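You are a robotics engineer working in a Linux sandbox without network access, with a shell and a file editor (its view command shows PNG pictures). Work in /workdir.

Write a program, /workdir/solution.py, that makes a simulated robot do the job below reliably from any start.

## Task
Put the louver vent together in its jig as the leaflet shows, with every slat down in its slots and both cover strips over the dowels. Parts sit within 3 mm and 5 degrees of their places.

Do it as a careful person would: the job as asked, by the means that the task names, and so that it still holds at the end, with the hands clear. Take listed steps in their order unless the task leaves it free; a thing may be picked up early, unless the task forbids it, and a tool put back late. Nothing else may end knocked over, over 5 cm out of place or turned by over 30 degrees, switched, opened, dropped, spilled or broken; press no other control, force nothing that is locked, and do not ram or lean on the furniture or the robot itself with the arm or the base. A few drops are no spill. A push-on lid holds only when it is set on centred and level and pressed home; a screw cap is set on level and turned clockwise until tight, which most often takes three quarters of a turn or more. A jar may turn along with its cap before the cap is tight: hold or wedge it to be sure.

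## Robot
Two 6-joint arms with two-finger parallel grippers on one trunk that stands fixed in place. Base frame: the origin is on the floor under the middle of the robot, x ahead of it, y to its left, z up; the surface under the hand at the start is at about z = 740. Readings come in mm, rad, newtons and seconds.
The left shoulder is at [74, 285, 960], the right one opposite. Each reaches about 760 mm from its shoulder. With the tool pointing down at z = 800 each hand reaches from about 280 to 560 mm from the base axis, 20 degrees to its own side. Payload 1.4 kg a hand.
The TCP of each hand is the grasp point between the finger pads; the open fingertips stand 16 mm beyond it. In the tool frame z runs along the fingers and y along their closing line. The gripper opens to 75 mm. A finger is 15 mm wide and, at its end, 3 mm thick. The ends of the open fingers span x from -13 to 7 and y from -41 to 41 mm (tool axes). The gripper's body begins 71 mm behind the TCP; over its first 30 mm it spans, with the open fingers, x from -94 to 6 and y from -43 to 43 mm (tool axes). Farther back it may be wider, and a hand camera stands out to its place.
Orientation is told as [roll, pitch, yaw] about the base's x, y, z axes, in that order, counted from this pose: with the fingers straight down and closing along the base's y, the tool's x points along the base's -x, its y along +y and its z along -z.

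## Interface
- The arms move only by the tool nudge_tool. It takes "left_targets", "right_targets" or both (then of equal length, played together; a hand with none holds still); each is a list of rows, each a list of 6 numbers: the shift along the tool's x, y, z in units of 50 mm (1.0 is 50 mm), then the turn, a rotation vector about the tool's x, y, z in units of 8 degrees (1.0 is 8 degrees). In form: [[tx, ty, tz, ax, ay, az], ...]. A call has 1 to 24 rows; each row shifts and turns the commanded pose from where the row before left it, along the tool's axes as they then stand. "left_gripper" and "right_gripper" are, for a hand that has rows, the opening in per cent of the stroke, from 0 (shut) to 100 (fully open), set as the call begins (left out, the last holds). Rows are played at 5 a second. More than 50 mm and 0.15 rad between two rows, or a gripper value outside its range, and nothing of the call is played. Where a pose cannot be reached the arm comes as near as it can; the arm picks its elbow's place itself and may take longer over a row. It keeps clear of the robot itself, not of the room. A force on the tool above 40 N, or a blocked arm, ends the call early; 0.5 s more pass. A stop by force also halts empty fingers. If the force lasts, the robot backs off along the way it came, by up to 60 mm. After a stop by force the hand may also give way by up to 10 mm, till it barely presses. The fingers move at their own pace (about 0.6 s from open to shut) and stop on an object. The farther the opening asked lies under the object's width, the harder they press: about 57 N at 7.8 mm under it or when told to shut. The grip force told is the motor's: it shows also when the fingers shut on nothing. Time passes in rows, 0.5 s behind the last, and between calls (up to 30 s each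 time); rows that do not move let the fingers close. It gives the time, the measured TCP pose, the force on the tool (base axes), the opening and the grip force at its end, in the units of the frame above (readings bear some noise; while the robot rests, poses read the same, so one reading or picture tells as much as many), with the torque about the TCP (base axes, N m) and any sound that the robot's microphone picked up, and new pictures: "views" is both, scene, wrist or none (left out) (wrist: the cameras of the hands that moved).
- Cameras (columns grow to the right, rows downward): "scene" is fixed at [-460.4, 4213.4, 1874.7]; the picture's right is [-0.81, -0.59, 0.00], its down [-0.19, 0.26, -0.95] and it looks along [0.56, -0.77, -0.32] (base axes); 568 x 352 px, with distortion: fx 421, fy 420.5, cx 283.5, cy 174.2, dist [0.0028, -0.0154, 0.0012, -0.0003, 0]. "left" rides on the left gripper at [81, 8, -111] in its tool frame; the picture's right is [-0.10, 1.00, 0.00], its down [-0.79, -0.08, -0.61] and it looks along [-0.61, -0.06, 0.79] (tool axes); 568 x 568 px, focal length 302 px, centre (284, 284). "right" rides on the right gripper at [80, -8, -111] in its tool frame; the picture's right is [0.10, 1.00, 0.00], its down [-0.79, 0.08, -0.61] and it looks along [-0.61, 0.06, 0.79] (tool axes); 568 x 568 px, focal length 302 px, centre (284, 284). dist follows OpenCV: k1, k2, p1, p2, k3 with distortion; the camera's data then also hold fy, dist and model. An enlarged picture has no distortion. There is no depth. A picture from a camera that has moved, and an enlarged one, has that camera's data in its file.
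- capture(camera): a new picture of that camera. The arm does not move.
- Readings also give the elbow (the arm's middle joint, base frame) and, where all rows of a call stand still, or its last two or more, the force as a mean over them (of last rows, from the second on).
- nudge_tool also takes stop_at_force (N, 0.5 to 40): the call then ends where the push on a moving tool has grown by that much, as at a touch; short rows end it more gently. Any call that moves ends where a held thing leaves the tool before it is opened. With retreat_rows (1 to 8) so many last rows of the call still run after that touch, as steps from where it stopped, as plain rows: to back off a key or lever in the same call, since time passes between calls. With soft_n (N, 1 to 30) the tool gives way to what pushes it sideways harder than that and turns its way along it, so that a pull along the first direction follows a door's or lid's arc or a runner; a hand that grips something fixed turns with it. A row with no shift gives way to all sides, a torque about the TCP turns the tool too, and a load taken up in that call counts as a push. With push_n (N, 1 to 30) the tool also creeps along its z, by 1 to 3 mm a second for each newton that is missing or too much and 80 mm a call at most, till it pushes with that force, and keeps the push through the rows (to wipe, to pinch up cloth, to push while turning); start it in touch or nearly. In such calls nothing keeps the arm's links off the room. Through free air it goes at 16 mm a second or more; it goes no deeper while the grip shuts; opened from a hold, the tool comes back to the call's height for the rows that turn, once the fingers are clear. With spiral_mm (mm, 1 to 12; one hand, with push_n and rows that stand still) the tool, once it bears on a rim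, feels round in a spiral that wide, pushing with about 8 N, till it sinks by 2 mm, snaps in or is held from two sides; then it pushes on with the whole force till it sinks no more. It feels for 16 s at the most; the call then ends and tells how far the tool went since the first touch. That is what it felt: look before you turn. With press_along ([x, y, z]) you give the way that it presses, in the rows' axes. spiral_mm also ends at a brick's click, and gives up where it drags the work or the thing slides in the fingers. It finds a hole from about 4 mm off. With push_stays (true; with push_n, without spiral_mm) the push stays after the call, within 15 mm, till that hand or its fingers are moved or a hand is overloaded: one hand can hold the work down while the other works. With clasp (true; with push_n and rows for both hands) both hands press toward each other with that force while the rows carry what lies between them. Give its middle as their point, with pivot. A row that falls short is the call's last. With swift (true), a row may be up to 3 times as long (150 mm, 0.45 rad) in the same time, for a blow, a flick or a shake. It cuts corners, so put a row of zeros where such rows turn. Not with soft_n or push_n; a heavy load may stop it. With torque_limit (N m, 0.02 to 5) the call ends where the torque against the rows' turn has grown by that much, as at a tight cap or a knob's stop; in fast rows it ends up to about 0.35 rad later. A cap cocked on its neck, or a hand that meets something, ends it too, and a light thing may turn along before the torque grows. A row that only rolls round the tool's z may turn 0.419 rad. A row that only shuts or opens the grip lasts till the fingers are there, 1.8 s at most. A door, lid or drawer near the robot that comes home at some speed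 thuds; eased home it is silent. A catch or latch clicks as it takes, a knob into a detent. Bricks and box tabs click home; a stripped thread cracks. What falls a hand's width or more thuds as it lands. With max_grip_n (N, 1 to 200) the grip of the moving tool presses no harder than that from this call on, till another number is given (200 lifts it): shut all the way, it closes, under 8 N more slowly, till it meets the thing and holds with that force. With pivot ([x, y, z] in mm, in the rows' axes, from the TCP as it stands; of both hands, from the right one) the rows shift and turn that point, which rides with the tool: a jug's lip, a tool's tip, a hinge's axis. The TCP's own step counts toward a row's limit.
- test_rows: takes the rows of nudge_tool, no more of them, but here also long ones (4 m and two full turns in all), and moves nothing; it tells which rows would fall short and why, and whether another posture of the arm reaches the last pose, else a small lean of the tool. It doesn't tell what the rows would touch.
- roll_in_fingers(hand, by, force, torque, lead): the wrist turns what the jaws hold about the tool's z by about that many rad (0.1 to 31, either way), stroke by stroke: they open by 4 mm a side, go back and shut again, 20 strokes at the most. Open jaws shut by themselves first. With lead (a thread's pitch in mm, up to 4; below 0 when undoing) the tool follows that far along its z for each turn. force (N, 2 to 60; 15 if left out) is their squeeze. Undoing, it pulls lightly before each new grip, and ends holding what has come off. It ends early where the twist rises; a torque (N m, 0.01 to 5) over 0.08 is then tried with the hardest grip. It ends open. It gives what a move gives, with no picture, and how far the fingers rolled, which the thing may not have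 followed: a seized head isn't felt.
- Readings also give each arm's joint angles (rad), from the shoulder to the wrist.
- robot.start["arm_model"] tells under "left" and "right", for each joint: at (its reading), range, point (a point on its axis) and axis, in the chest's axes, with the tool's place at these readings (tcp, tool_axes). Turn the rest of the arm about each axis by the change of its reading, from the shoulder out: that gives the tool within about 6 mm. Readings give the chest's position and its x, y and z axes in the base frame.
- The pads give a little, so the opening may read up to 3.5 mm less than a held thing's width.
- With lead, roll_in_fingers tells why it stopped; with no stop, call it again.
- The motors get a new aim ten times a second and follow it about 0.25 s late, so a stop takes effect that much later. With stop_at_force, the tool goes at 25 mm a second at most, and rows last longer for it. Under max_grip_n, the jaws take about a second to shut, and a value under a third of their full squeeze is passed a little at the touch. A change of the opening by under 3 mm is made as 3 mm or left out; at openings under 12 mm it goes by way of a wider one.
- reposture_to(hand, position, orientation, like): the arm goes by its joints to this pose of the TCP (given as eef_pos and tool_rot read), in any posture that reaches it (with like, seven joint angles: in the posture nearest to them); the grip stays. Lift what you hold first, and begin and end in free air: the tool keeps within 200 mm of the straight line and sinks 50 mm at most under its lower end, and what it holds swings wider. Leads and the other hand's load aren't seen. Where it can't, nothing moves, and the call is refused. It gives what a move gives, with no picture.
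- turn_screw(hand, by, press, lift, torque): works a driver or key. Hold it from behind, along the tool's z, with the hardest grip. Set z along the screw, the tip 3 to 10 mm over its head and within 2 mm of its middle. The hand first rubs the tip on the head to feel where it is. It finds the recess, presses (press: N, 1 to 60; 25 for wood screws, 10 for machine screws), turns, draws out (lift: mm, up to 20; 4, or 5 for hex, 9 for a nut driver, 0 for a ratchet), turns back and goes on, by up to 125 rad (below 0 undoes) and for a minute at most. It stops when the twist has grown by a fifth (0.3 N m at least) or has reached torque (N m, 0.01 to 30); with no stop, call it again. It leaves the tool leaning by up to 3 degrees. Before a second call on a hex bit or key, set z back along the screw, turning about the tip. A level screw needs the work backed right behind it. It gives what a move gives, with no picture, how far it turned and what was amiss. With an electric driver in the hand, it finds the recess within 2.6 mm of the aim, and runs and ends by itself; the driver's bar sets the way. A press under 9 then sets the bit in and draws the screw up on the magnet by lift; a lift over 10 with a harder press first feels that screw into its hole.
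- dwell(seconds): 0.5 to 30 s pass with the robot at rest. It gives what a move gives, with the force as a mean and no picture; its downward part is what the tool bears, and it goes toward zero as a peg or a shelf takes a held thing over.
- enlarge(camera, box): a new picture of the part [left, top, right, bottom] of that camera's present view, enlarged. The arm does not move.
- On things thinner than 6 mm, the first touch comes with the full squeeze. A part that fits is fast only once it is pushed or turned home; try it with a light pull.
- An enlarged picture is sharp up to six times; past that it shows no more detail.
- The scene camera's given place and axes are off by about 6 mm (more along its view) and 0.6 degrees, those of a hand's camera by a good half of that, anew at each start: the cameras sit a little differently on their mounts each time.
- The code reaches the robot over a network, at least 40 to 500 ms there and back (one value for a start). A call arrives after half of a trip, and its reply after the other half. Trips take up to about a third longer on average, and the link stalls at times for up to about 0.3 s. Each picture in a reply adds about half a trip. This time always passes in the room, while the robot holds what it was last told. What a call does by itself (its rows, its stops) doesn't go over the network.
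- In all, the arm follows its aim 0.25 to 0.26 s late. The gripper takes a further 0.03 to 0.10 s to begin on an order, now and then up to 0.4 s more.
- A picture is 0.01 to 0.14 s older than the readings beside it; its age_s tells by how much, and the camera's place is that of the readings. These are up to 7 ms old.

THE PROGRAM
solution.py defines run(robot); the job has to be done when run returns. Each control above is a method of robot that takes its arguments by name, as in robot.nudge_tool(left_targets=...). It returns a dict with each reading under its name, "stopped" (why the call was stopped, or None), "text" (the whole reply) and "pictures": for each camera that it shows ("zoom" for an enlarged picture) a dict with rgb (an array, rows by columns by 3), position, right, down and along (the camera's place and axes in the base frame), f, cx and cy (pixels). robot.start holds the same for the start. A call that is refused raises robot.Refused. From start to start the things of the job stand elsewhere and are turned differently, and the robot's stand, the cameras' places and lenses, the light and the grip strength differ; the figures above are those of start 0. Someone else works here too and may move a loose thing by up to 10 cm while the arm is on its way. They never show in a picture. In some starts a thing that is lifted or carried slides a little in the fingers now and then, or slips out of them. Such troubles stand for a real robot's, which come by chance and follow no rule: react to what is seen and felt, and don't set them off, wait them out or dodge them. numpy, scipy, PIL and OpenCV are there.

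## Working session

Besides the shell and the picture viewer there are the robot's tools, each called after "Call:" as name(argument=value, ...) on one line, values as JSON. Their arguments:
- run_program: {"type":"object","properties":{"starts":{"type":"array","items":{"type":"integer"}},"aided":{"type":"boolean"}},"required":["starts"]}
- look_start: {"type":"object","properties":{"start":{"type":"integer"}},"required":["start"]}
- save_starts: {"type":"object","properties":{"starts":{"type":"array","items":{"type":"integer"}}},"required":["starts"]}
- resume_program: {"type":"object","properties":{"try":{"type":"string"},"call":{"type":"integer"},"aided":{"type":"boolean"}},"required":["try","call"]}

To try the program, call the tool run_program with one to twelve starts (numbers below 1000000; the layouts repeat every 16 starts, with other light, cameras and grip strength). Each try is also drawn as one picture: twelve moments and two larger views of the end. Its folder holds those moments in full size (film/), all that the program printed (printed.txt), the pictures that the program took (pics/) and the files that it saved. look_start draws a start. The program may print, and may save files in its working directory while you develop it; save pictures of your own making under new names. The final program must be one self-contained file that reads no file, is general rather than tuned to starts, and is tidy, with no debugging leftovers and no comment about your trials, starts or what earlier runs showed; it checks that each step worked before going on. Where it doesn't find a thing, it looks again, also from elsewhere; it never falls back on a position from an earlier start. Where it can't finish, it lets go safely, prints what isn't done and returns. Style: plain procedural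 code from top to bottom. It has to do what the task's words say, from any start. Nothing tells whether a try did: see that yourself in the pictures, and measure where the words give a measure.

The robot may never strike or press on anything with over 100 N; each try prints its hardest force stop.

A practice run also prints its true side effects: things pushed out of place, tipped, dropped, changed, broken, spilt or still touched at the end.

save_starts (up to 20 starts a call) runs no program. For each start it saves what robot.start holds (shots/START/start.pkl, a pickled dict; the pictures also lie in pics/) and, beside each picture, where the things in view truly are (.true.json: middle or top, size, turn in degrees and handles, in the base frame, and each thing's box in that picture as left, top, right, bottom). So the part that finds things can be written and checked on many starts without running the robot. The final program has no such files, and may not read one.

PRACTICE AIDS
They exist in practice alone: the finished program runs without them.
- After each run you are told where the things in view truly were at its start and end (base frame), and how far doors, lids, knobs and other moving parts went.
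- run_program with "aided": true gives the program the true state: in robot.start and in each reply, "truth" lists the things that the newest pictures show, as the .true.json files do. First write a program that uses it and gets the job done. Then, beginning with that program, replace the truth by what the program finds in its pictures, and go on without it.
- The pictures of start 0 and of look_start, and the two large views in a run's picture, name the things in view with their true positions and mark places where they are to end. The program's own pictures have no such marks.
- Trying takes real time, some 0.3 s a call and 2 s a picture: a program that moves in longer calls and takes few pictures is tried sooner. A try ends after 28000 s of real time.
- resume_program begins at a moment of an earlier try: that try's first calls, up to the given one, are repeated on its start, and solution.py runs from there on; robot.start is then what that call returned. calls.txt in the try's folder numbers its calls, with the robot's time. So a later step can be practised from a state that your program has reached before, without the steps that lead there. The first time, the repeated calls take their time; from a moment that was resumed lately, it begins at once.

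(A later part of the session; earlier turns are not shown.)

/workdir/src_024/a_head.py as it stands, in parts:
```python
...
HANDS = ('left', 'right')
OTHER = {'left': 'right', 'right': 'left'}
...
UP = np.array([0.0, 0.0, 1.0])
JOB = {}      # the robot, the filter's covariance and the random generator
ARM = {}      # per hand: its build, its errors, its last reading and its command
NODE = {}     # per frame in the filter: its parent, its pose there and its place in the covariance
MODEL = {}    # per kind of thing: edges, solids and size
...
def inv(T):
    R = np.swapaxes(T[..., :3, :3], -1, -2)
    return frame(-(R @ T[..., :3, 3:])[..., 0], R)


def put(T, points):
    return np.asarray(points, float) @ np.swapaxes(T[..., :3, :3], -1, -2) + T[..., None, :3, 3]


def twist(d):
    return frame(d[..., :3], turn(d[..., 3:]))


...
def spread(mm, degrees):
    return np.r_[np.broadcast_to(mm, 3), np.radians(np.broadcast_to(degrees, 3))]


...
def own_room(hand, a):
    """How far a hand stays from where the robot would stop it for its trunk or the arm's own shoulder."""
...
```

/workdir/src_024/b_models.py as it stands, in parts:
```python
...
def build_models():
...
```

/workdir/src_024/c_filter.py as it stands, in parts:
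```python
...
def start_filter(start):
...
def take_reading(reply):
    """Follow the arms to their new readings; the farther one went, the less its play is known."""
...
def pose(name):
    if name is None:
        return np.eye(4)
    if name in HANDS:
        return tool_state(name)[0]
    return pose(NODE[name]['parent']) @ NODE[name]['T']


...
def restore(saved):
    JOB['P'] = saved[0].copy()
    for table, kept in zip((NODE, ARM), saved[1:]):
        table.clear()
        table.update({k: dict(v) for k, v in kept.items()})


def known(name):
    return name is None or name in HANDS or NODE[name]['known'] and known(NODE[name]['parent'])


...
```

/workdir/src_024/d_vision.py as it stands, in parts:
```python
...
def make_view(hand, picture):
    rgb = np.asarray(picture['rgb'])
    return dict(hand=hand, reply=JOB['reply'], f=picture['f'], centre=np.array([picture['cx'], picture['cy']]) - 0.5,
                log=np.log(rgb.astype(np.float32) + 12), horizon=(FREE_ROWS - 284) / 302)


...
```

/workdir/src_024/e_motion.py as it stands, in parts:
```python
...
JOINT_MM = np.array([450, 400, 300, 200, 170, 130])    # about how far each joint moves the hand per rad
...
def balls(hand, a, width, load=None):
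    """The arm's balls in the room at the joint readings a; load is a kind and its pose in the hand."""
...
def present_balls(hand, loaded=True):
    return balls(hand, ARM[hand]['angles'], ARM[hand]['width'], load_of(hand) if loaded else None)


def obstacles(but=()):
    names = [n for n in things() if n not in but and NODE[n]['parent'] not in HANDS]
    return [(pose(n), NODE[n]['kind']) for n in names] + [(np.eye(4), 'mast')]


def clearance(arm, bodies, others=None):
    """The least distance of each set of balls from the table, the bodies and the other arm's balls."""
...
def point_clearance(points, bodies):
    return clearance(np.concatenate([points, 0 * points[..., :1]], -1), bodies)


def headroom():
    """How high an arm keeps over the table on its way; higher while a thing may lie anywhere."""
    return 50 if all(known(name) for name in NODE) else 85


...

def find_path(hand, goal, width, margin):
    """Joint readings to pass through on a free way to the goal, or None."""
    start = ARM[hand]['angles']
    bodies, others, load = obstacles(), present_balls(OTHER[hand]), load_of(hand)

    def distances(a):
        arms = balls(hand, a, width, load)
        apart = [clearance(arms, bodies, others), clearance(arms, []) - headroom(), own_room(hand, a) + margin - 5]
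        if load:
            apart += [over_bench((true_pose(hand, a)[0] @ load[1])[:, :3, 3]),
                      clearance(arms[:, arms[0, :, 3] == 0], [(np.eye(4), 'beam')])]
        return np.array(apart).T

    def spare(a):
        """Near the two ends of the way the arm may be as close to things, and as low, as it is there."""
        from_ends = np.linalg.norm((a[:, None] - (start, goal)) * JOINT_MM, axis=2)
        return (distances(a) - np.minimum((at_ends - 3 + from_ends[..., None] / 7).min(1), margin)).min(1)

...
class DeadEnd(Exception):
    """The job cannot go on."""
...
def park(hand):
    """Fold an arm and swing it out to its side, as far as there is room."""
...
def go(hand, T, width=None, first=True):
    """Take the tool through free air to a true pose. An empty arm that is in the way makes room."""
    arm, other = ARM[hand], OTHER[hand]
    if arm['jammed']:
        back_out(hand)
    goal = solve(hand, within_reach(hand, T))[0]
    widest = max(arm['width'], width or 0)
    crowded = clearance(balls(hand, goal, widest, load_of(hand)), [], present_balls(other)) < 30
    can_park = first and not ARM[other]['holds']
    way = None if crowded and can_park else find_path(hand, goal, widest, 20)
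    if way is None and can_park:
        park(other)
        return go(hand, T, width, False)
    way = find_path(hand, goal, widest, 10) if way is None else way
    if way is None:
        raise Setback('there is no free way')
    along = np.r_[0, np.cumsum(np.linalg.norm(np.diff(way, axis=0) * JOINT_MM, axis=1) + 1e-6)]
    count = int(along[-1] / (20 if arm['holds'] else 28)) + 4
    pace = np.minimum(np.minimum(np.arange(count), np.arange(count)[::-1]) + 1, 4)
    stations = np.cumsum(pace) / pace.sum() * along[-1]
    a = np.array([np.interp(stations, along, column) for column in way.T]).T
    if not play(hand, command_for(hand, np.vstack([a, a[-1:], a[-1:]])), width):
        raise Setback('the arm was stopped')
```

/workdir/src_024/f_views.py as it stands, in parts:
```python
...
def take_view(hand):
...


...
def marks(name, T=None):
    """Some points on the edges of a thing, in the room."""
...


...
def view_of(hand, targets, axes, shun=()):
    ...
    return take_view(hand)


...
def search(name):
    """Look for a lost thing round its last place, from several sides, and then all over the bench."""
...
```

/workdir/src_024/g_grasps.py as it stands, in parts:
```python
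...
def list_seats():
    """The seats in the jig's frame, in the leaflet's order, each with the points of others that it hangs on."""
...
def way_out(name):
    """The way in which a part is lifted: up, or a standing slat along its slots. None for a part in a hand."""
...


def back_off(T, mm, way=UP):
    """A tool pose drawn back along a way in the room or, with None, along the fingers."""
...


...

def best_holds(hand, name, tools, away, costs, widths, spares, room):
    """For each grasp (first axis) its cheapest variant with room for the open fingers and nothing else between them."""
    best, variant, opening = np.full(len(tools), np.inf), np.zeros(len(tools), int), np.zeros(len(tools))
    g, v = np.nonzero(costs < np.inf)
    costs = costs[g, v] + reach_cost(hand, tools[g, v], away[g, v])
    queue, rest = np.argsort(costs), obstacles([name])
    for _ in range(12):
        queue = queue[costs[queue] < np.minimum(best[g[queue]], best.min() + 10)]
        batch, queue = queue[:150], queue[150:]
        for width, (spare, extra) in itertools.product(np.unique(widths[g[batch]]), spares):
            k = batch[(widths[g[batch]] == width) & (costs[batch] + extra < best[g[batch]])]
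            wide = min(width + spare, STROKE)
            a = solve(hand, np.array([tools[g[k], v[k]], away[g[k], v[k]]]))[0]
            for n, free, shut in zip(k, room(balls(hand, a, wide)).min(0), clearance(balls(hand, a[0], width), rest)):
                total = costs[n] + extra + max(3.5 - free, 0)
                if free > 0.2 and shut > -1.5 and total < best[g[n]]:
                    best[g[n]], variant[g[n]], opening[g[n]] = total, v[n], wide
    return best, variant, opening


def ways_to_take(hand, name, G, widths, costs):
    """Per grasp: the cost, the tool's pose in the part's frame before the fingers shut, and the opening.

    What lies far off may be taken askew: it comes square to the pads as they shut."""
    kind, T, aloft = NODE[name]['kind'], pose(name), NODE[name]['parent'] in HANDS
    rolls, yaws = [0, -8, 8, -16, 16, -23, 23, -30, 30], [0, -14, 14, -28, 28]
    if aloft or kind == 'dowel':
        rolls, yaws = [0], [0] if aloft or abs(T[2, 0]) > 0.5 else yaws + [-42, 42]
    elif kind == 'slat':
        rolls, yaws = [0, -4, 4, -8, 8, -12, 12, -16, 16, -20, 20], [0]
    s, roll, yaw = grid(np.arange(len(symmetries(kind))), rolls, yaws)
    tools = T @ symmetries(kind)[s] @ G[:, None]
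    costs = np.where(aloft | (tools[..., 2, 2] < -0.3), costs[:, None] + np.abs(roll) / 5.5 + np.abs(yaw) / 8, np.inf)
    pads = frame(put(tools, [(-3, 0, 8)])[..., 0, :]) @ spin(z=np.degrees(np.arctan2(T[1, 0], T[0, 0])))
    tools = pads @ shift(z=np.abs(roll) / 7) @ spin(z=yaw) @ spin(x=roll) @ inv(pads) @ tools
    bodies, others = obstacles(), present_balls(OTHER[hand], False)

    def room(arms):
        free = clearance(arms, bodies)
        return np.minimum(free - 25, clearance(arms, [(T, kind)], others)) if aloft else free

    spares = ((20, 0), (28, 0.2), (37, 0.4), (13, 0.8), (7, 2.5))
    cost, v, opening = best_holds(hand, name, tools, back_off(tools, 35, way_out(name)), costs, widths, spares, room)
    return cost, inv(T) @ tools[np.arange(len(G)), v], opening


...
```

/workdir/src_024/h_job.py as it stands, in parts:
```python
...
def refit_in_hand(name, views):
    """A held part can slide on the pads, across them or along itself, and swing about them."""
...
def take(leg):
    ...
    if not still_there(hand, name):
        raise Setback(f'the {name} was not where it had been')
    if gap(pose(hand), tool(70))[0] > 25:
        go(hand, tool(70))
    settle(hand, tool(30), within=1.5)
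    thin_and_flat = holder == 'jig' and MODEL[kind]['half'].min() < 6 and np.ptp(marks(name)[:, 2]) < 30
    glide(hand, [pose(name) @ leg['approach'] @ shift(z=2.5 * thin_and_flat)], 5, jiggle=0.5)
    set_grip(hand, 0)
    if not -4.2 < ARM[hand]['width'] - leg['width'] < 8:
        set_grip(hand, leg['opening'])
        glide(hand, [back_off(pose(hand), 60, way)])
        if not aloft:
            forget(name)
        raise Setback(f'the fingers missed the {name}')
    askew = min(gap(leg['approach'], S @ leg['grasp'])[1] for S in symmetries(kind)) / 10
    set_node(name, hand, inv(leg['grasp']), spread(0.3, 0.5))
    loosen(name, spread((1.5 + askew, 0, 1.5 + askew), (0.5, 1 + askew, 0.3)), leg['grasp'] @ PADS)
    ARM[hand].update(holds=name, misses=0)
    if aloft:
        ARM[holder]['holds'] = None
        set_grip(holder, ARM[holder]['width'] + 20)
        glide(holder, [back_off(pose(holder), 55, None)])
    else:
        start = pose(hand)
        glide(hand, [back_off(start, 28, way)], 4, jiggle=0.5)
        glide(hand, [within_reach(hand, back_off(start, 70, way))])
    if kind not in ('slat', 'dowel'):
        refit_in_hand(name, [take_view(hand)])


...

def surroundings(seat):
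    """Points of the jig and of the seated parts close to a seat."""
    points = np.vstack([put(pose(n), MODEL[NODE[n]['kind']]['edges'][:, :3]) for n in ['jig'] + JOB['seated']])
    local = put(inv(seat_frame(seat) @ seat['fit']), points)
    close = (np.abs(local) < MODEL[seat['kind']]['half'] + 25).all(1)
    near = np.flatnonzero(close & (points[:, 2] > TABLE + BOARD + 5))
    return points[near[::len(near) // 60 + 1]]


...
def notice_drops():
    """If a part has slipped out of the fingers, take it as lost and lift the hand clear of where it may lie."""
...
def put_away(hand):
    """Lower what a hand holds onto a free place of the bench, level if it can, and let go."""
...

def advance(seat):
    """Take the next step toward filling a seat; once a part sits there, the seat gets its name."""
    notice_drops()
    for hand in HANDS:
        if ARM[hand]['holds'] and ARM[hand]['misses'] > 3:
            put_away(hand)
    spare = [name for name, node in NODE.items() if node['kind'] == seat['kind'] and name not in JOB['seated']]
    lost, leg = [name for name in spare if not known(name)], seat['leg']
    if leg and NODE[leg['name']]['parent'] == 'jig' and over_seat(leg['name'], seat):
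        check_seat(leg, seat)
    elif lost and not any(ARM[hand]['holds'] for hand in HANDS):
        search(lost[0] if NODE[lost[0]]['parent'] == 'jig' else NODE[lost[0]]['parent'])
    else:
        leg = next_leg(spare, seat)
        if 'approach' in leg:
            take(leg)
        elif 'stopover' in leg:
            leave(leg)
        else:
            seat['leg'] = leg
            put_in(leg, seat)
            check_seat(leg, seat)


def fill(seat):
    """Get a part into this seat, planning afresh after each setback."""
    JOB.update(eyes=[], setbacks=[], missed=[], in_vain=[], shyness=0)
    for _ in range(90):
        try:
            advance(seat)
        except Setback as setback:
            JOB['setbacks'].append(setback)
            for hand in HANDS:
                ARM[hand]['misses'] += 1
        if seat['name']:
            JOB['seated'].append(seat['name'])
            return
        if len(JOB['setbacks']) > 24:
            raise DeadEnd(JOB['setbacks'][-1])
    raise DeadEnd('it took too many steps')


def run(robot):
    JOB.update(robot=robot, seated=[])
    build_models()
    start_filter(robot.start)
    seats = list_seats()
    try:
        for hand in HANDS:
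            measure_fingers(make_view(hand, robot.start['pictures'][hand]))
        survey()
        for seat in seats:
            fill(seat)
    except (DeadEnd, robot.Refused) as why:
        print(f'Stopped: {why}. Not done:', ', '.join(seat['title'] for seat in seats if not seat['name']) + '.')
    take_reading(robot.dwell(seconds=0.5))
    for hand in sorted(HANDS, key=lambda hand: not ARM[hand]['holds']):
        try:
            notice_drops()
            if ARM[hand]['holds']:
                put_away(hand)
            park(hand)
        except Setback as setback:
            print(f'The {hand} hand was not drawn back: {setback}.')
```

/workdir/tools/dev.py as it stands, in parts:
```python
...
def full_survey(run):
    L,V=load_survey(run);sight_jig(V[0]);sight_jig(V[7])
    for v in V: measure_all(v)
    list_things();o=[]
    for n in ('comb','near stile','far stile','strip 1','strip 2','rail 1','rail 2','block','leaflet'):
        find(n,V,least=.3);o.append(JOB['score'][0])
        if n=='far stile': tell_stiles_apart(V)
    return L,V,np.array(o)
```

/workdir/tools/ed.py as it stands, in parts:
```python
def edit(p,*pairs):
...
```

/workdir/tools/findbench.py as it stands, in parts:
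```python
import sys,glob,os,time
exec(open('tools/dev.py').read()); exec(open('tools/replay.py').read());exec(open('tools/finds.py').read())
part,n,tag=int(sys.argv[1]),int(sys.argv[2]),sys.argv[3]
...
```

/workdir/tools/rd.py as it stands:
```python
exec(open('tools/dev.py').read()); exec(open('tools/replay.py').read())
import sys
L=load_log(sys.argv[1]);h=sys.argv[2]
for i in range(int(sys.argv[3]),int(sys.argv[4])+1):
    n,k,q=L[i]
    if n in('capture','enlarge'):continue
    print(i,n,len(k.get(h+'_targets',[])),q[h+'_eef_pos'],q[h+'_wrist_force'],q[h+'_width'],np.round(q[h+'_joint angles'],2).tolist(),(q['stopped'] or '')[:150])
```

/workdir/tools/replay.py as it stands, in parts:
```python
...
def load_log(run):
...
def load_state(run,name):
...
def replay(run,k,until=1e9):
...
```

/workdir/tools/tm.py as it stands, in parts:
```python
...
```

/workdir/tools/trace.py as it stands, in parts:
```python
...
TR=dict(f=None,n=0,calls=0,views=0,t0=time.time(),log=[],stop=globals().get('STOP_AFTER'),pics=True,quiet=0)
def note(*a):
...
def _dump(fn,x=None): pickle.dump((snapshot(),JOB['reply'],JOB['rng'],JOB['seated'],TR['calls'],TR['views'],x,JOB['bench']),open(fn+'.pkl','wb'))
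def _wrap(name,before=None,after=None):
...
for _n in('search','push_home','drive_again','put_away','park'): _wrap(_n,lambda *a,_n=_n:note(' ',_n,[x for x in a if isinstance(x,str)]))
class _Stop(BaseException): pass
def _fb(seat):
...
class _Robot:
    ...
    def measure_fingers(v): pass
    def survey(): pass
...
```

```bash
cd /workdir; cat tools/replay.py; cat > /tmp/p1.py <<'EOF'
exec(open('tools/dev.py').read()); exec(open('tools/replay.py').read())
L=load_log('024_start401');load_state('024_start401','sb0193')
take_reading(L[175][2]);print(pose('left')[:3,3],pose('rail 2')[:3,3],ARM['left']['bias'])
T=ARM['left']['read'];G=inv(T)@pose('rail 2')
for row in L[176][1]['left_targets']:
    T=T@twist(np.array(row)*spread(50,8));P=T@G
    print(P[:3,3].round(),round(np.degrees(np.arctan2(P[1,0],P[0,0]))),round(np.degrees(np.arcsin(P[2,0]))),point_clearance(put(P,MODEL['rail']['edges'][:,:3]),[(pose('far stile'),'far stile')]).round(1))
EOF
python3 /tmp/p1.py
```

```text
# exec after dev.py:  replay(run, state, calls=None) runs fill() from a saved state on the logged replies
import pickle
class _Done(BaseException): pass
def load_log(run):
    L=[];f=open(glob.glob(f'/workdir/runs/{run}')[0]+'/log.pkl','rb')
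    while True:
        try: L.append(pickle.load(f))
        except Exception: return L
def decode(q):
    q=dict(q)
    if q.get('pictures'): q['pictures']={c:dict(p,rgb=cv2.imdecode(p['rgb'],1)) for c,p in q['pictures'].items()}
    return q
class Replay:
    replay=True
    class Refused(Exception): pass
    def __init__(s,L,at,until): s.L=L;s.at=at;s.until=until;s.start=decode(L[0][2])
    def __getattr__(s,n):
        def f(**k):
            s.at+=1
            if s.at>=len(s.L) or s.at>s.until or s.L[s.at][0]!=n: print('replay ends at',s.at,n);raise _Done()
            return decode(s.L[s.at][2])
        return f
def first_bench(run):
    s=snapshot();restore(pickle.load(open(glob.glob(f'/workdir/runs/{run}')[0]+'/state00.pkl','rb'))[0]);b=np.percentile(np.vstack([marks(n) for n in things()]),(0,100),axis=0);restore(s);return b
def load_state(run,name):
    build_models();s=pickle.load(open(glob.glob(f'/workdir/runs/{run}')[0]+f'/{name}.pkl','rb'))
    restore(s[0]);JOB.update(reply=s[1],rng=s[2],seated=s[3],eyes=[],setbacks=[],missed=[],in_vain=[],shyness=0);[ARM[h].setdefault('misses',0) for h in HANDS];JOB['bench']=s[7] if len(s)>7 and s[7].shape==(2,3) else first_bench(run);seats=list_seats()
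    for seat,n in zip(seats,s[3]): seat['name']=n
    return s,seats
def replay(run,k,until=1e9):
    s,seats=load_state(run,f'state{k:02d}');JOB['robot']=Replay(load_log(run),s[4],until)
    try: print(fill(seats[k]))
    except _Done: pass
    return seats
[545.75  57.81 834.62] [542.76  22.58 816.17] [ -2.48  -0.5  -18.11   0.     0.02  -0.  ]
[539.  28. 805.] 85 2 28.2
[540.  31. 809.] 85 2 28.3
[540.  35. 815.] 85 3 28.4
[541.  41. 822.] 85 4 28.2
[532.  46. 826.] 81 5 17.8
[517.  51. 827.] 76 5 11.6
[501.  58. 828.] 70 4 13.3
[486.  65. 830.] 65 4 15.5
[470.  73. 831.] 59 3 18.1
[455.  82. 834.] 54 3 21.2
[440.  92. 836.] 48 2 25.7
[426. 102. 839.] 43 1 29.3
[412. 113. 842.] 38 0 31.8
[398. 124. 845.] 32 -1 33.7
[385. 136. 848.] 27 -3 35.5
[374. 150. 848.] 22 -3 33.8
[365. 165. 843.] 17 -4 27.8
[357. 180. 838.] 11 -5 23.2
[349. 195. 833.] 6 -5 21.5
[343. 207. 830.] 2 -6 27.3
[339. 215. 828.] 0 -6 24.4
[337. 218. 826.] -1 -6 23.6
[337. 218. 826.] -1 -6 23.6
[337. 218. 826.] -1 -6 23.6
```

```bash
cd /workdir; python3 tools/rd.py 024_start400 left 411 430 | cut -c1-175;  python3 tools/tm.py 024_start400 stile,rail 410 430 1.5; python3 tools/rd.py 024_start401 left 900 912 | cut -c1-200; tail -12 runs/024_start401/trace.txt | cut -c1-200
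```

```text
411 nudge_tool 23 [450.5, 270.6, 815.0] [-0.2, -0.3, -1.7] 37.5 [0.09, 0.8, 0.0, 1.38, 1.0, 1.62, 0.03] 
412 dwell 0 [450.5, 270.6, 815.0] [-0.3, 0.0, -0.6] 37.5 [0.09, 0.8, 0.0, 1.38, 1.0, 1.62, 0.03] 
413 nudge_tool 11 [445.2, 288.5, 814.1] [3.6, -12.1, 5.0] 37.7 [-0.03, 0.71, 0.0, 1.53, 0.87, 1.4, -0.1] 
414 nudge_tool 0 [445.1, 288.6, 814.1] [4.3, -13.1, 4.9] 37.7 [-0.03, 0.71, 0.0, 1.53, 0.87, 1.4, -0.1] 
415 dwell 0 [445.1, 288.6, 814.1] [3.0, -13.0, 5.9] 37.7 [-0.03, 0.71, 0.0, 1.53, 0.87, 1.4, -0.1] 
417 nudge_tool 19 [436.9, 285.0, 795.6] [4.4, -12.5, 6.4] 37.7 [-0.01, 1.03, 0.0, 1.11, 1.28, 1.43, -0.1] 
418 nudge_tool 21 [434.3, 275.4, 795.7] [2.0, -0.8, 3.3] 37.7 [-0.02, 1.0, 0.0, 1.17, 1.23, 1.35, -0.06] stopped in row 10 (left hand): the arm was blocked; the commanded pose
419 dwell 0 [432.4, 280.4, 796.0] [0.4, -1.2, 2.5] 37.7 [-0.02, 1.0, 0.0, 1.17, 1.24, 1.39, -0.09] 
420 nudge_tool 13 [428.6, 282.4, 800.0] [-1.4, -1.7, 0.4] 37.7 [-0.03, 0.95, 0.0, 1.24, 1.2, 1.36, -0.13] stopped in row 10 (left hand): the arm was blocked; the commanded pos
421 dwell 0 [427.7, 282.1, 799.7] [0.4, -1.9, 0.2] 37.7 [-0.02, 0.95, 0.0, 1.24, 1.2, 1.39, -0.14] 
422 nudge_tool 13 [420.2, 284.6, 807.0] [-2.2, 0.1, 0.4] 37.7 [-0.04, 0.95, 0.0, 1.23, 1.25, 1.33, -0.18] stopped in row 9 (left hand): the arm was blocked; the commanded pose
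423 dwell 0 [419.8, 284.7, 807.4] [1.3, -2.6, 0.7] 37.5 [-0.03, 0.94, 0.0, 1.24, 1.25, 1.36, -0.2] 
424 nudge_tool 14 [413.7, 291.5, 820.7] [1.2, -0.7, 0.7] 37.8 [-0.07, 0.92, 0.0, 1.24, 1.3, 1.31, -0.19] stopped in row 9 (left hand): the arm was blocked; the commanded pose 
425 dwell 0 [413.0, 292.7, 818.9] [-0.6, -2.1, 1.5] 37.7 [-0.06, 0.92, 0.0, 1.24, 1.3, 1.35, -0.21] 
426 nudge_tool 13 [408.3, 294.2, 827.8] [0.6, -0.3, -0.2] 11.6 [-0.03, 0.86, 0.0, 1.31, 1.26, 1.39, -0.29] stopped in row 9 (left hand): the arm was blocked; the commanded pos
427 dwell 0 [409.6, 299.6, 826.4] [0.4, 0.3, 0.0] 0.0 [-0.03, 0.86, 0.0, 1.31, 1.26, 1.43, -0.31] 
428 nudge_tool 10 [404.6, 376.3, 849.4] [0.7, 0.4, -0.1] 0.0 [-0.08, 0.85, 0.0, 1.26, 1.34, 1.76, -0.43] 
429 nudge_tool 17 [412.9, 393.2, 995.5] [0.2, -0.3, -0.5] 0.0 [0.08, 0.23, 0.0, 1.68, 1.17, 2.08, -1.61] 
430 dwell 0 [412.9, 393.2, 995.5] [0.2, 0.4, 0.2] 0.0 [0.08, 0.23, 0.0, 1.68, 1.17, 2.08, -1.61] 
411 short rail [456.0, 270.0, 799.0, 0.0, 13.0]
413 short rail [454.0, 279.0, 803.0, 4.0, 22.0]
417 short rail [444.0, 275.0, 783.0, 4.0, 14.0]
418 short rail [441.0, 270.0, 783.0, 8.0, 17.0]
418 slotted stile [512.0, 117.0, 775.0, -100.0, 90.0]
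419 short rail [439.0, 275.0, 782.0, 6.0, 15.0]
420 short rail [434.0, 277.0, 786.0, 5.0, 18.0]
421 short rail [433.0, 275.0, 785.0, 3.0, 17.0]
422 short rail [424.0, 277.0, 791.0, 5.0, 21.0]
423 short rail [424.0, 276.0, 790.0, 3.0, 21.0]
424 short rail [418.0, 281.0, 798.0, 9.0, 27.0]
425 short rail [416.0, 281.0, 797.0, 6.0, 26.0]
426 short rail [425.0, 332.0, 775.0, 11.0, 113.0]
427 short rail [426.0, 342.0, 759.0, 9.0, 90.0]
900 nudge_tool 22 [421.4, 224.6, 827.4] [-0.4, -0.1, -0.3] 37.6 [0.2, 0.55, 0.0, 1.74, 0.73, 1.61, 0.17] 
901 dwell 0 [421.4, 224.6, 827.4] [-0.9, -0.3, -1.4] 37.6 [0.2, 0.55, 0.0, 1.74, 0.73, 1.61, 0.17] 
902 dwell 0 [421.4, 224.6, 827.4] [-0.2, 0.5, -1.0] 37.6 [0.2, 0.55, 0.0, 1.74, 0.73, 1.61, 0.17] 
903 nudge_tool 13 [405.1, 308.9, 825.5] [-0.5, 0.0, -0.6] 37.6 [-0.02, 0.46, 0.0, 1.87, 0.69, 1.48, -0.42] 
904 nudge_tool 15 [400.5, 310.4, 806.0] [-0.3, -0.6, -1.2] 37.6 [-0.03, 0.49, 0.0, 1.92, 0.61, 1.47, -0.43] 
905 nudge_tool 14 [401.9, 310.5, 799.4] [-0.4, 0.2, -1.8] 37.6 [-0.02, 0.51, 0.0, 1.92, 0.6, 1.48, -0.43] 
906 nudge_tool 11 [398.8, 311.7, 770.2] [1.2, -0.2, 1.2] 37.6 [-0.03, 0.57, 0.0, 1.97, 0.48, 1.48, -0.43] 
907 nudge_tool 5 [398.6, 311.6, 769.9] [0.0, -0.2, 0.4] 55.6 [-0.03, 0.57, 0.0, 1.98, 0.48, 1.48, -0.43] 
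908 nudge_tool 9 [406.9, 310.8, 829.3] [0.9, 0.0, 0.0] 55.6 [-0.02, 0.47, 0.0, 1.85, 0.71, 1.48, -0.43] 
909 nudge_tool 24 [207.3, 484.6, 1000.3] [0.1, 0.0, -0.9] 55.6 [-0.93, 0.17, 0.0, 1.6, 1.53, 1.54, 0.08] 
910 dwell 0 [207.3, 484.5, 1000.4] [0.4, 0.0, -0.4] 55.6 [-0.93, 0.17, 0.0, 1.6, 1.53, 1.54, 0.08] 
911 nudge_tool 0 [207.3, 484.5, 1000.5] [-0.2, -0.3, -0.6] 55.6 [-0.93, 0.17, 0.0, 1.6, 1.53, 1.54, 0.08] 
912 nudge_tool 0 [207.2, 484.6, 1000.6] [0.5, -0.6, -0.5] 55.6 [-0.93, 0.17, 0.0, 1.6, 1.53, 1.54, 0.08] 
[897]   off [ 0.3 -0.9 17.2  0.3 -1.5 20.6] F [-0.8, 1.5, 0.5]
[898]   off [-0.2 -0.5 18.1 -0.2 -1.  20.6] F [-0.7, 1.3, 1.0]
[899]   off [-0.5 -0.2 17.5 -0.5 -0.9 20.9] F [-0.2, 0.4, 3.9]
[900] SETBACK in put_in : the rail 2 did not go in
[902]   put_away ['left']
[905]   settle l 2 [ 0.5 -0.6  0.6 -0.1  0.   0.2]
[907]   grip l 56 -> 55.6 0.1N
[908]   park ['left']
[909]   TEXT left hand out of reach, approached as far as the arm can: row 21 (row 21: joint 4 at its end (1 is at the shoulder); short by 9.0 mm and 0.035 rad)
[909] SETBACK in go : the arm was stopped
[910]   park ['right']
[912] END 2 t=2438 cpu=124 rss=489
```

```bash
cd /workdir; cat > /tmp/e3.py <<'EOF'
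exec(open('/workdir/tools/ed.py').read())
edit('src/e_motion.py',
("""        apart = [clearance(arms, bodies, others), clearance(arms, []) - headroom(), own_room(hand, a) + margin - 5]
        if load:
""","""        apart = [clearance(arms, bodies, others), clearance(arms, []) - headroom(), own_room(hand, a) + margin - 5,
                 clearance(arms - (0, 0, 0.6 * margin, 0), bodies)]    # an arm on its way hangs low
        if load:
"""),
("from_ends[..., None] / 7)","from_ends[..., None] * margin / 100)"),
("""    way = find_path(hand, goal, widest, 10) if way is None else way
""","""    for margin in (14, 9):
        way = find_path(hand, goal, widest, margin) if way is None else way
"""))
edit('src/g_grasps.py',
("def best_holds(hand, name, tools, away, costs, widths, spares, room):","def best_holds(hand, name, tools, away, costs, widths, spares, room, others=None):"),
("""            for n, free, shut in zip(k, room(balls(hand, a, wide)).min(0), clearance(balls(hand, a[0], width), rest)):
""","""            closed = clearance(balls(hand, a[0], width), rest, others)
            for n, free, shut in zip(k, room(balls(hand, a, wide)).min(0), closed):
"""),
("""    bodies, others = obstacles(), present_balls(OTHER[hand], False)
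""","""    bodies, others = obstacles(), present_balls(OTHER[hand], False) if aloft else None
"""),
("""    cost, v, opening = best_holds(hand, name, tools, back_off(tools, 35, way_out(name)), costs, widths, spares, room)
""","""    away, giver = back_off(tools, 35, way_out(name)), others + (others[:, 3:] < 20) * (0, 0, 0, 6) if aloft else None
    cost, v, opening = best_holds(hand, name, tools, away, costs, widths, spares, room, giver)
"""))
edit('src/h_job.py',
("""    if not -4.2 < ARM[hand]['width'] - leg['width'] < 8:
""","""    if not -4.2 < ARM[hand]['width'] - leg['width'] < (2.5 if aloft else 8):
"""),
("""    if kind not in ('slat', 'dowel'):
        refit_in_hand(name, [take_view(hand)])
""","""    if kind not in ('slat', 'dowel') and refit_in_hand(name, [take_view(hand)]) is None:
        refit_in_hand(name, [view_of(OTHER[hand], [marks(name)], [pose(name)[:3, 0], UP]), take_view(hand)])
"""),
("""def advance(seat):
""","""def check_frame():
    \"\"\"See again to the stiles and rails that nothing holds down yet; a mishap may have knocked them.\"\"\"
    filled, JOB['shaken'] = [seat for seat in JOB['seats'] if seat['name']], False
    held = [other['title'] for seat in filled for other, _ in seat['anchors']]
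    loose = [seat for seat in filled if seat['title'].endswith(('stile', 'rail')) and seat['title'] not in held]
    for seat in loose:
        seat['name'] = None
        fill(seat)


def advance(seat):
"""),
("""    spare = [name for name, node in NODE.items() if node['kind'] == seat['kind'] and name not in JOB['seated']]
    lost, leg = [name for name in spare if not known(name)], seat['leg']
""","""    spare = [name for name, node in NODE.items() if node['kind'] == seat['kind'] and name not in seated()]
    lost, leg = [name for name in spare if not known(name)], seat['leg']
    empty = not any(ARM[hand]['holds'] for hand in HANDS)
"""),
("""    elif lost and not any(ARM[hand]['holds'] for hand in HANDS):
        search(lost[0] if NODE[lost[0]]['parent'] == 'jig' else NODE[lost[0]]['parent'])
""","""    elif lost and empty:
        search(lost[0] if NODE[lost[0]]['parent'] == 'jig' else NODE[lost[0]]['parent'])
    elif JOB['shaken'] and empty:
        check_frame()
"""),
(("def fill(seat):",None),'''def fill(seat):
    """Get a part into this seat, planning afresh after each setback."""
    notes, JOB['shyness'] = dict(eyes=[], setbacks=[], missed=[], in_vain=[]), 0
    for _ in range(90):
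        JOB.update(notes)
        try:
            advance(seat)
        except Setback as setback:
            notes['setbacks'].append(setback)
            for hand in HANDS:
                ARM[hand]['misses'] += 1
                JOB['shaken'] |= bool(ARM[hand]['holds'])
        if seat['name']:
            return
        if len(notes['setbacks']) > 24:
            raise DeadEnd(notes['setbacks'][-1])
    raise DeadEnd('it took too many steps')


def withdraw(hand):
    """Put down what a hand still holds and take it clear of the work."""
    for _ in range(3):
        with contextlib.suppress(Setback):
            notice_drops()
            if ARM[hand]['holds']:
                put_away(hand)
            park(hand)
            return
    print(f'The {hand} hand could not be drawn back.')


def run(robot):
    build_models()
    start_filter(robot.start)
    JOB.update(robot=robot, seats=list_seats(), shaken=False)
    try:
        for hand in HANDS:
            measure_fingers(make_view(hand, robot.start['pictures'][hand]))
        survey()
        for seat in JOB['seats']:
            fill(seat)
    except (DeadEnd, robot.Refused) as why:
        print(f'Stopped: {why}. Not done:', ', '.join(seat['title'] for seat in JOB['seats'] if not seat['name']) + '.')
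    for hand in sorted(HANDS, key=lambda hand: not ARM[hand]['holds']):
        withdraw(hand)
'''),
("for n in ['jig'] + JOB['seated']])","for n in ['jig'] + seated()])"),
("""def surroundings(seat):
""","""def seated():
    return [seat['name'] for seat in JOB['seats'] if seat['name']]


def surroundings(seat):
"""))
EOF
python3 /tmp/e3.py; awk 'length>120' src/*.py; grep -n "seated" src/*.py tools/*.py | cut -c1-170; sed -n 70,200p tools/trace.py; cat src/c_filter.py | sed -n 60,145p
```

```text
src/h_job.py:181:def seated():
src/h_job.py:186:    """Points of the jig and of the seated parts close to a seat."""
src/h_job.py:187:    points = np.vstack([put(pose(n), MODEL[NODE[n]['kind']]['edges'][:, :3]) for n in ['jig'] + seated()])
src/h_job.py:435:    spare = [name for name, node in NODE.items() if node['kind'] == seat['kind'] and name not in seated()]
tools/evalcases.py:5:    restore(c['snap']);JOB.update(rng=np.random.default_rng(3),seated=c['seated'],bench=c['bench'],shyness=0);V=[]
tools/mkcases.py:9:    s=snapshot();C.append(dict(run=run,name=name,by=st,snap=(s[0].astype(np.float64),s[1],s[2]),views=[(v['hand'],v['call'],v['reply']) for v in views]
tools/replay.py:27:    restore(s[0]);JOB.update(reply=s[1],rng=s[2],seated=s[3],eyes=[],setbacks=[],missed=[],in_vain=[],shyness=0);[ARM[h].setdefault('misses',0) for h i
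tools/surv.py:8:    NODE.clear();ARM.clear();JOB.clear();build_models();st=decode(L[0][2]);start_filter(st);JOB.update(seated=[])
tools/trace.py:15:def _dump(fn,x=None): pickle.dump((snapshot(),JOB['reply'],JOB['rng'],JOB['seated'],TR['calls'],TR['views'],x,JOB['bench']),open(fn+'.pkl','wb'))
tools/trace.py:63:    _dump(f"state{len(JOB['seated']):02d}")
tools/trace.py:64:    if TR['stop'] is not None and len(JOB['seated'])>=TR['stop']: raise _Stop()
tools/trace.py:65:    note('SEAT',len(JOB['seated']),seat['title'],f"t={time.time()-TR['t0']:.0f} cpu={time.process_time():.0f}")
tools/trace.py:85:    def start_filter(start): restore(_S[0]);JOB.update(reply=_S[1],rng=_S[2],seated=_S[3],bench=_S[7],shyness=0,missed=[]);TR['views']=_S[5];take_readin
tools/trace.py:102:    note('END',len(JOB['seated']),f"t={time.time()-TR['t0']:.0f} cpu={time.process_time():.0f} rss={__import__('resource').getrusage(0).ru_maxrss//1000
        q=dict(q)
        if q.get('pictures'): q['pictures']={c:dict(p,rgb=cv2.imencode('.png',np.asarray(p['rgb']))[1]) for c,p in q['pictures'].items() if c!='scene'}
        pickle.dump((n,k,q),s.file);s.file.flush()
    def __getattr__(s,n):
        if n=='Refused': return s.r.Refused
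        def f(**k):
            q=getattr(s.r,n)(**k);TR['calls']+=1;s.keep(n,k,q)
            if q.get('stopped'): note('  STOPPED',q['stopped'])
            for l in q['text'].split('\n'):
                if 'reach' in l or 'sound' in l or 'hear' in l: note('  TEXT',l[:200])
            return q
        return f
_run=run
if globals().get('RESUME'):
    _S=pickle.load(open(RESUME,'rb'));_ls=list_seats
    def start_filter(start): restore(_S[0]);JOB.update(reply=_S[1],rng=_S[2],seated=_S[3],bench=_S[7],shyness=0,missed=[]);TR['views']=_S[5];take_reading(start)
    def measure_fingers(v): pass
    def survey(): pass
    def list_seats():
        seats=_ls()
        for s,n in zip(seats,_S[3]): s['name']=n
        return seats[len(_S[3]):]
    def _run(robot):
        JOB.update(robot=robot);build_models();start_filter(robot.start);TR['calls']=_S[4]
        for seat in list_seats():
            try: fill(seat)
            except DeadEnd as why: print('Not done',seat['title'],why);break
def run(robot):
    TR['f']=TR['f'] or open('trace.txt','w')
    try: _run(robot if getattr(robot,'replay',0) is True else _Robot(robot))
    except _Stop: pass
    except Exception: note(traceback.format_exc());print(traceback.format_exc()[-300:])
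    note('END',len(JOB['seated']),f"t={time.time()-TR['t0']:.0f} cpu={time.process_time():.0f} rss={__import__('resource').getrusage(0).ru_maxrss//1000}");print('seated',len(JOB['seated']))
    JOB['reply'] = {key: value for key, value in reply.items() if key != 'pictures'}
    for hand in HANDS:
        arm, node = ARM[hand], NODE[hand + ' play']
        T = reading(reply, hand)
        mm, degrees = gap(arm['read'], T)
        far = mm / 200 + degrees / 35
        keep = np.exp(-far ** 2 / (far + 0.5))
        node['T'] = twist(keep * untwist(node['T']))
        JOB['P'][node['at']] *= keep
        JOB['P'][:, node['at']] *= keep
        loosen(hand + ' play', PLAY * np.sqrt(1 - keep ** 2))
        arm.update(read=T, angles=angles(hand, T)[0], width=reply[hand + '_width'], true=None)


def tool_state(hand):
    arm = ARM[hand]
    if arm['true'] is None:
        T, points, axes = true_pose(hand, arm['angles'])
        joints = np.c_[np.cross(points, axes), axes].T
        arm['true'] = T, np.c_[joints, joints * weight_torques(hand, arm['angles'])]
    return arm['true']


def pose(name):
    if name is None:
        return np.eye(4)
    if name in HANDS:
        return tool_state(name)[0]
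    return pose(NODE[name]['parent']) @ NODE[name]['T']


def influence(name):
    """How a frame's pose in the room moves with each state of the filter."""
    if name is None:
        return np.zeros((6, len(JOB['P'])))
    if name in HANDS:
        B = influence(name + ' base')
        B[:, NODE[name + ' play']['at']] = adjoint(pose(name))
        B[:, ARM[name]['at']] = tool_state(name)[1]
        return B
    B = influence(NODE[name]['parent'])
    B[:, NODE[name]['at']] += adjoint(pose(name))
    return B


def relation(name, other, offset=np.eye(4)):
    """How the twist of a frame against another moves with the states, in the first one's axes."""
    return adjoint(inv(pose(name) @ offset)) @ (influence(name) - influence(other))


def absorb(A, H, g, floor):
    """Take in a measurement of the twist A x, given by its information H and gradient g."""
    P = JOB['P']
    PA = P @ A.T
    K = PA @ np.linalg.inv(np.eye(6) + H @ (A @ PA + np.diag(floor ** 2)))
    dx = K @ g
    P -= K @ H @ PA.T
    JOB['P'] = (P + P.T) / 2
    for node in NODE.values():
        node['T'] = node['T'] @ twist(dx[node['at']])
    for arm in ARM.values():
        arm.update(errors=arm['errors'] + dx[arm['at']], true=None)


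def snapshot():
    return JOB['P'].copy(), {k: dict(v) for k, v in NODE.items()}, {k: dict(v) for k, v in ARM.items()}


def restore(saved):
    JOB['P'] = saved[0].copy()
    for table, kept in zip((NODE, ARM), saved[1:]):
        table.clear()
        table.update({k: dict(v) for k, v in kept.items()})


def known(name):
    return name is None or name in HANDS or NODE[name]['known'] and known(NODE[name]['parent'])


def things():
    return [name for name, node in NODE.items() if node['kind'] and known(name)]


def family(name):
    """A thing and what stands in it."""
    return [name] + [n for n, node in NODE.items() if node['parent'] == name and node['known']]
```

```bash
cd /workdir; cat > /tmp/e4.py <<'EOF'
exec(open('/workdir/tools/ed.py').read())
edit('tools/trace.py',
("JOB['rng'],JOB['seated'],TR['calls'],TR['views'],x,JOB['bench'])","JOB['rng'],seated(),TR['calls'],TR['views'],x,JOB['bench'],[(s['name'],s['leg']) for s in JOB['seats']])"),
("""    _dump(f"state{len(JOB['seated']):02d}")
    if TR['stop'] is not None and len(JOB['seated'])>=TR['stop']: raise _Stop()
    note('SEAT',len(JOB['seated']),""","""    if not seat['leg']: _dump(f"state{len(seated()):02d}")
    if TR['stop'] is not None and len(seated())>=TR['stop']: raise _Stop()
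    note('RESEAT' if seat['leg'] else 'SEAT',len(seated()),"""),
(("if globals().get('RESUME'):","def run(robot):"),"""if globals().get('RESUME'):
    _S=pickle.load(open(RESUME,'rb'))
    def _run(robot):
        build_models();restore(_S[0]);JOB.update(robot=robot,reply=_S[1],rng=_S[2],bench=_S[7],shyness=0,missed=[],seats=list_seats(),shaken=False);TR['views']=_S[5];take_reading(robot.start);TR['calls']=_S[4]
        for s,(n,l) in zip(JOB['seats'],_S[8] if len(_S)>8 else [(n,None) for n in _S[3]]): s.update(name=n,leg=l)
        if 'AFTER_RESUME' in globals(): AFTER_RESUME()
        for seat in JOB['seats']:
            try: seat['name'] or fill(seat)
            except DeadEnd as why: print('Not done',seat['title'],why);break
"""),
("""note('END',len(JOB['seated']),""","note('END',len(seated()),"),("print('seated',len(JOB['seated']))","print('seated',len(seated()))"),
("class _Stop(BaseException): pass","""_wrap('find_path',lambda *a:time.process_time(),lambda r,c,h,g,w,m:note('  path',h,m,r is not None,round(time.process_time()-c,1)) if r is None or m<20 else 0)
class _Stop(BaseException): pass"""))
edit('tools/replay.py',("    return s,seats\n","    for seat,(n,l) in zip(seats,s[8] if len(s)>8 else []): seat.update(name=n,leg=l)\n    JOB.update(seats=seats,shaken=False);return s,seats\n"))
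EOF
python3 /tmp/e4.py; cat > /tmp/p2.py <<'EOF'
exec(open('tools/dev.py').read()); exec(open('tools/replay.py').read())
import sys
# replays logged fills with the old planner's random stream and tries the new path search beside it
src=open('/workdir/src_024/e_motion.py').read();old={};i=src.index('def find_path');j=src.index('# -----',i)
new_path=find_path;exec(src[i:j]);old_path=find_path
i=src.index('def go(');exec(src[i:])
g=open('/workdir/src_024/g_grasps.py').read();exec(g)
R=[]
def find_path(hand,goal,width,margin):
    t=time.process_time();w=old_path(hand,goal,width,margin);t0=time.process_time()-t
    if margin==20:
        rng=JOB['rng'];JOB['rng']=np.random.default_rng(0);t=time.process_time()
        for m in (20,14,9,None):
            if m is None or (n:=new_path(hand,goal,width,m)) is not None: break
        L=lambda w:round(np.linalg.norm(np.diff(w,axis=0)*JOINT_MM,axis=1).sum()) if w is not None else -1
        R.append((w is not None,m or 0,t0,time.process_time()-t,L(w),L(n)));JOB['rng']=rng
    return w
for run in sys.argv[1:]:
  for k in (0,1,2,3,4,7,8,12,15,16,17):
    try: replay(run,k)
    except BaseException as e: print(run,k,repr(e)[:80])
R=np.array(R,float);print(len(R))
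for ok in (1,0):
    for m in (20,14,9,0):
        s=R[(R[:,0]==ok)&(R[:,1]==m)]
        if len(s): print(ok,m,len(s),s[:,2:].mean(0))
EOF
(python3 /tmp/p2.py 024_start402 024_start407 024_start415 | grep -v "^None" | tail -12 > /tmp/o1.txt &) ; timeout 500 python3 /tmp/p2.py 024_start404 024_start406 024_start410 | grep -v "^None" | tail -12; sleep 20; cat /tmp/o1.txt
```

```text
replay ends at 150 dwell
replay ends at 968 nudge_tool
replay ends at 216 nudge_tool
replay ends at 927 nudge_tool
replay ends at 171 nudge_tool
replay ends at 965 nudge_tool
replay ends at 1035 dwell
153
1 20 153 [  0.05   0.09 477.57 480.56]
replay ends at 175 nudge_tool
replay ends at 251 nudge_tool
replay ends at 747 dwell
replay ends at 970 nudge_tool
replay ends at 69 nudge_tool
replay ends at 180 dwell
replay ends at 154 nudge_tool
replay ends at 878 dwell
replay ends at 939 dwell
139
1 20 139 [  0.04   0.08 491.09 494.29]
```

```bash
cd /workdir; sed -i 's/for m in (20,14,9,None)/for m in (26,16,9,None)/; s/for m in (20,14,9,0)/for m in (26,16,9,0)/' /tmp/p2.py; (python3 /tmp/p2.py 024_start402 024_start407 024_start415 024_start403 | grep -v "^None\|^replay" | tail -12 > /tmp/o1.txt &) ; timeout 500 python3 /tmp/p2.py 024_start404 024_start406 024_start410 024_start401 024_start409| grep -v "^None\|^replay" | tail -12; sleep 10; cat /tmp/o1.txt; awk -F'[][]' '$2>=1026 && $2<=1066' runs/024_start403/trace.txt | cut -c1-200
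```

```text
024_start401 4 FileNotFoundError(2, 'No such file or directory')
024_start401 7 FileNotFoundError(2, 'No such file or directory')
024_start401 8 FileNotFoundError(2, 'No such file or directory')
024_start401 12 FileNotFoundError(2, 'No such file or directory')
024_start401 15 FileNotFoundError(2, 'No such file or directory')
024_start401 16 FileNotFoundError(2, 'No such file or directory')
024_start401 17 FileNotFoundError(2, 'No such file or directory')
024_start409 15 FileNotFoundError(2, 'No such file or directory')
024_start409 16 FileNotFoundError(2, 'No such file or directory')
024_start409 17 FileNotFoundError(2, 'No such file or directory')
200
1 26 200 [  0.05   0.11 493.12 501.72]
[1028]   refit strip 1 True v [241, 243] moved [-0.3 -0.4 -0.5 -0.3 -0.1  0.1] tally [64, 98, 12, 14] [92, 108, 8, 14]
[1028]   off [-0.3 -0.7 -0.7 -0.3 -0.1 -0.3] F 
[1028] SEAT 17 near strip t=2119 cpu=205
[1029] LEG strip 2 left cost 15.7 tip [-156.5    0.     1.4] z [0.71, 0.0, -0.71] open 54 askew 29 lift 0.0 rel 50
[1033]   refit strip 2 True v [245] moved [-0.2 -0.4 -0.6 -0.   0.1 -0.2] tally [95, 111, 11, 18]
[1035]   settle l 2 [ 0.2 -0.5  1.   0.  -0.1 -0. ]
[1037]   grip l 0 -> 0.0 42.4N
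[1038]   grip l 54 -> 53.5 0.0N
[1039] SETBACK in take : the fingers missed the strip 2
[1040]   search ['strip 2']
[1047]   find ['strip 2'] False [] v 246 247
[1051]   find ['strip 2'] True [('strip 2', [712.0, 115.0, 748.0], -86)] v 246 248
[1053] LEG strip 2 left cost 16.9 tip [-156.5    0.     1.4] z [0.71, 0.0, -0.71] open 54 askew 32 lift 0.0 rel 50
[1057]   refit strip 2 True v [250] moved [-0.1 -2.5  2.6 -0.3  0.4  0.2] tally [87, 100, 11, 17]
[1060]   settle l 3 [-0.3 -0.1  0.3  0.2  0.  -0.1]
[1062]   grip l 0 -> 0.0 37.4N
[1063]   grip l 54 -> 54.5 0.0N
[1064] SETBACK in take : the fingers missed the strip 2
[1065]   search ['strip 2']
```

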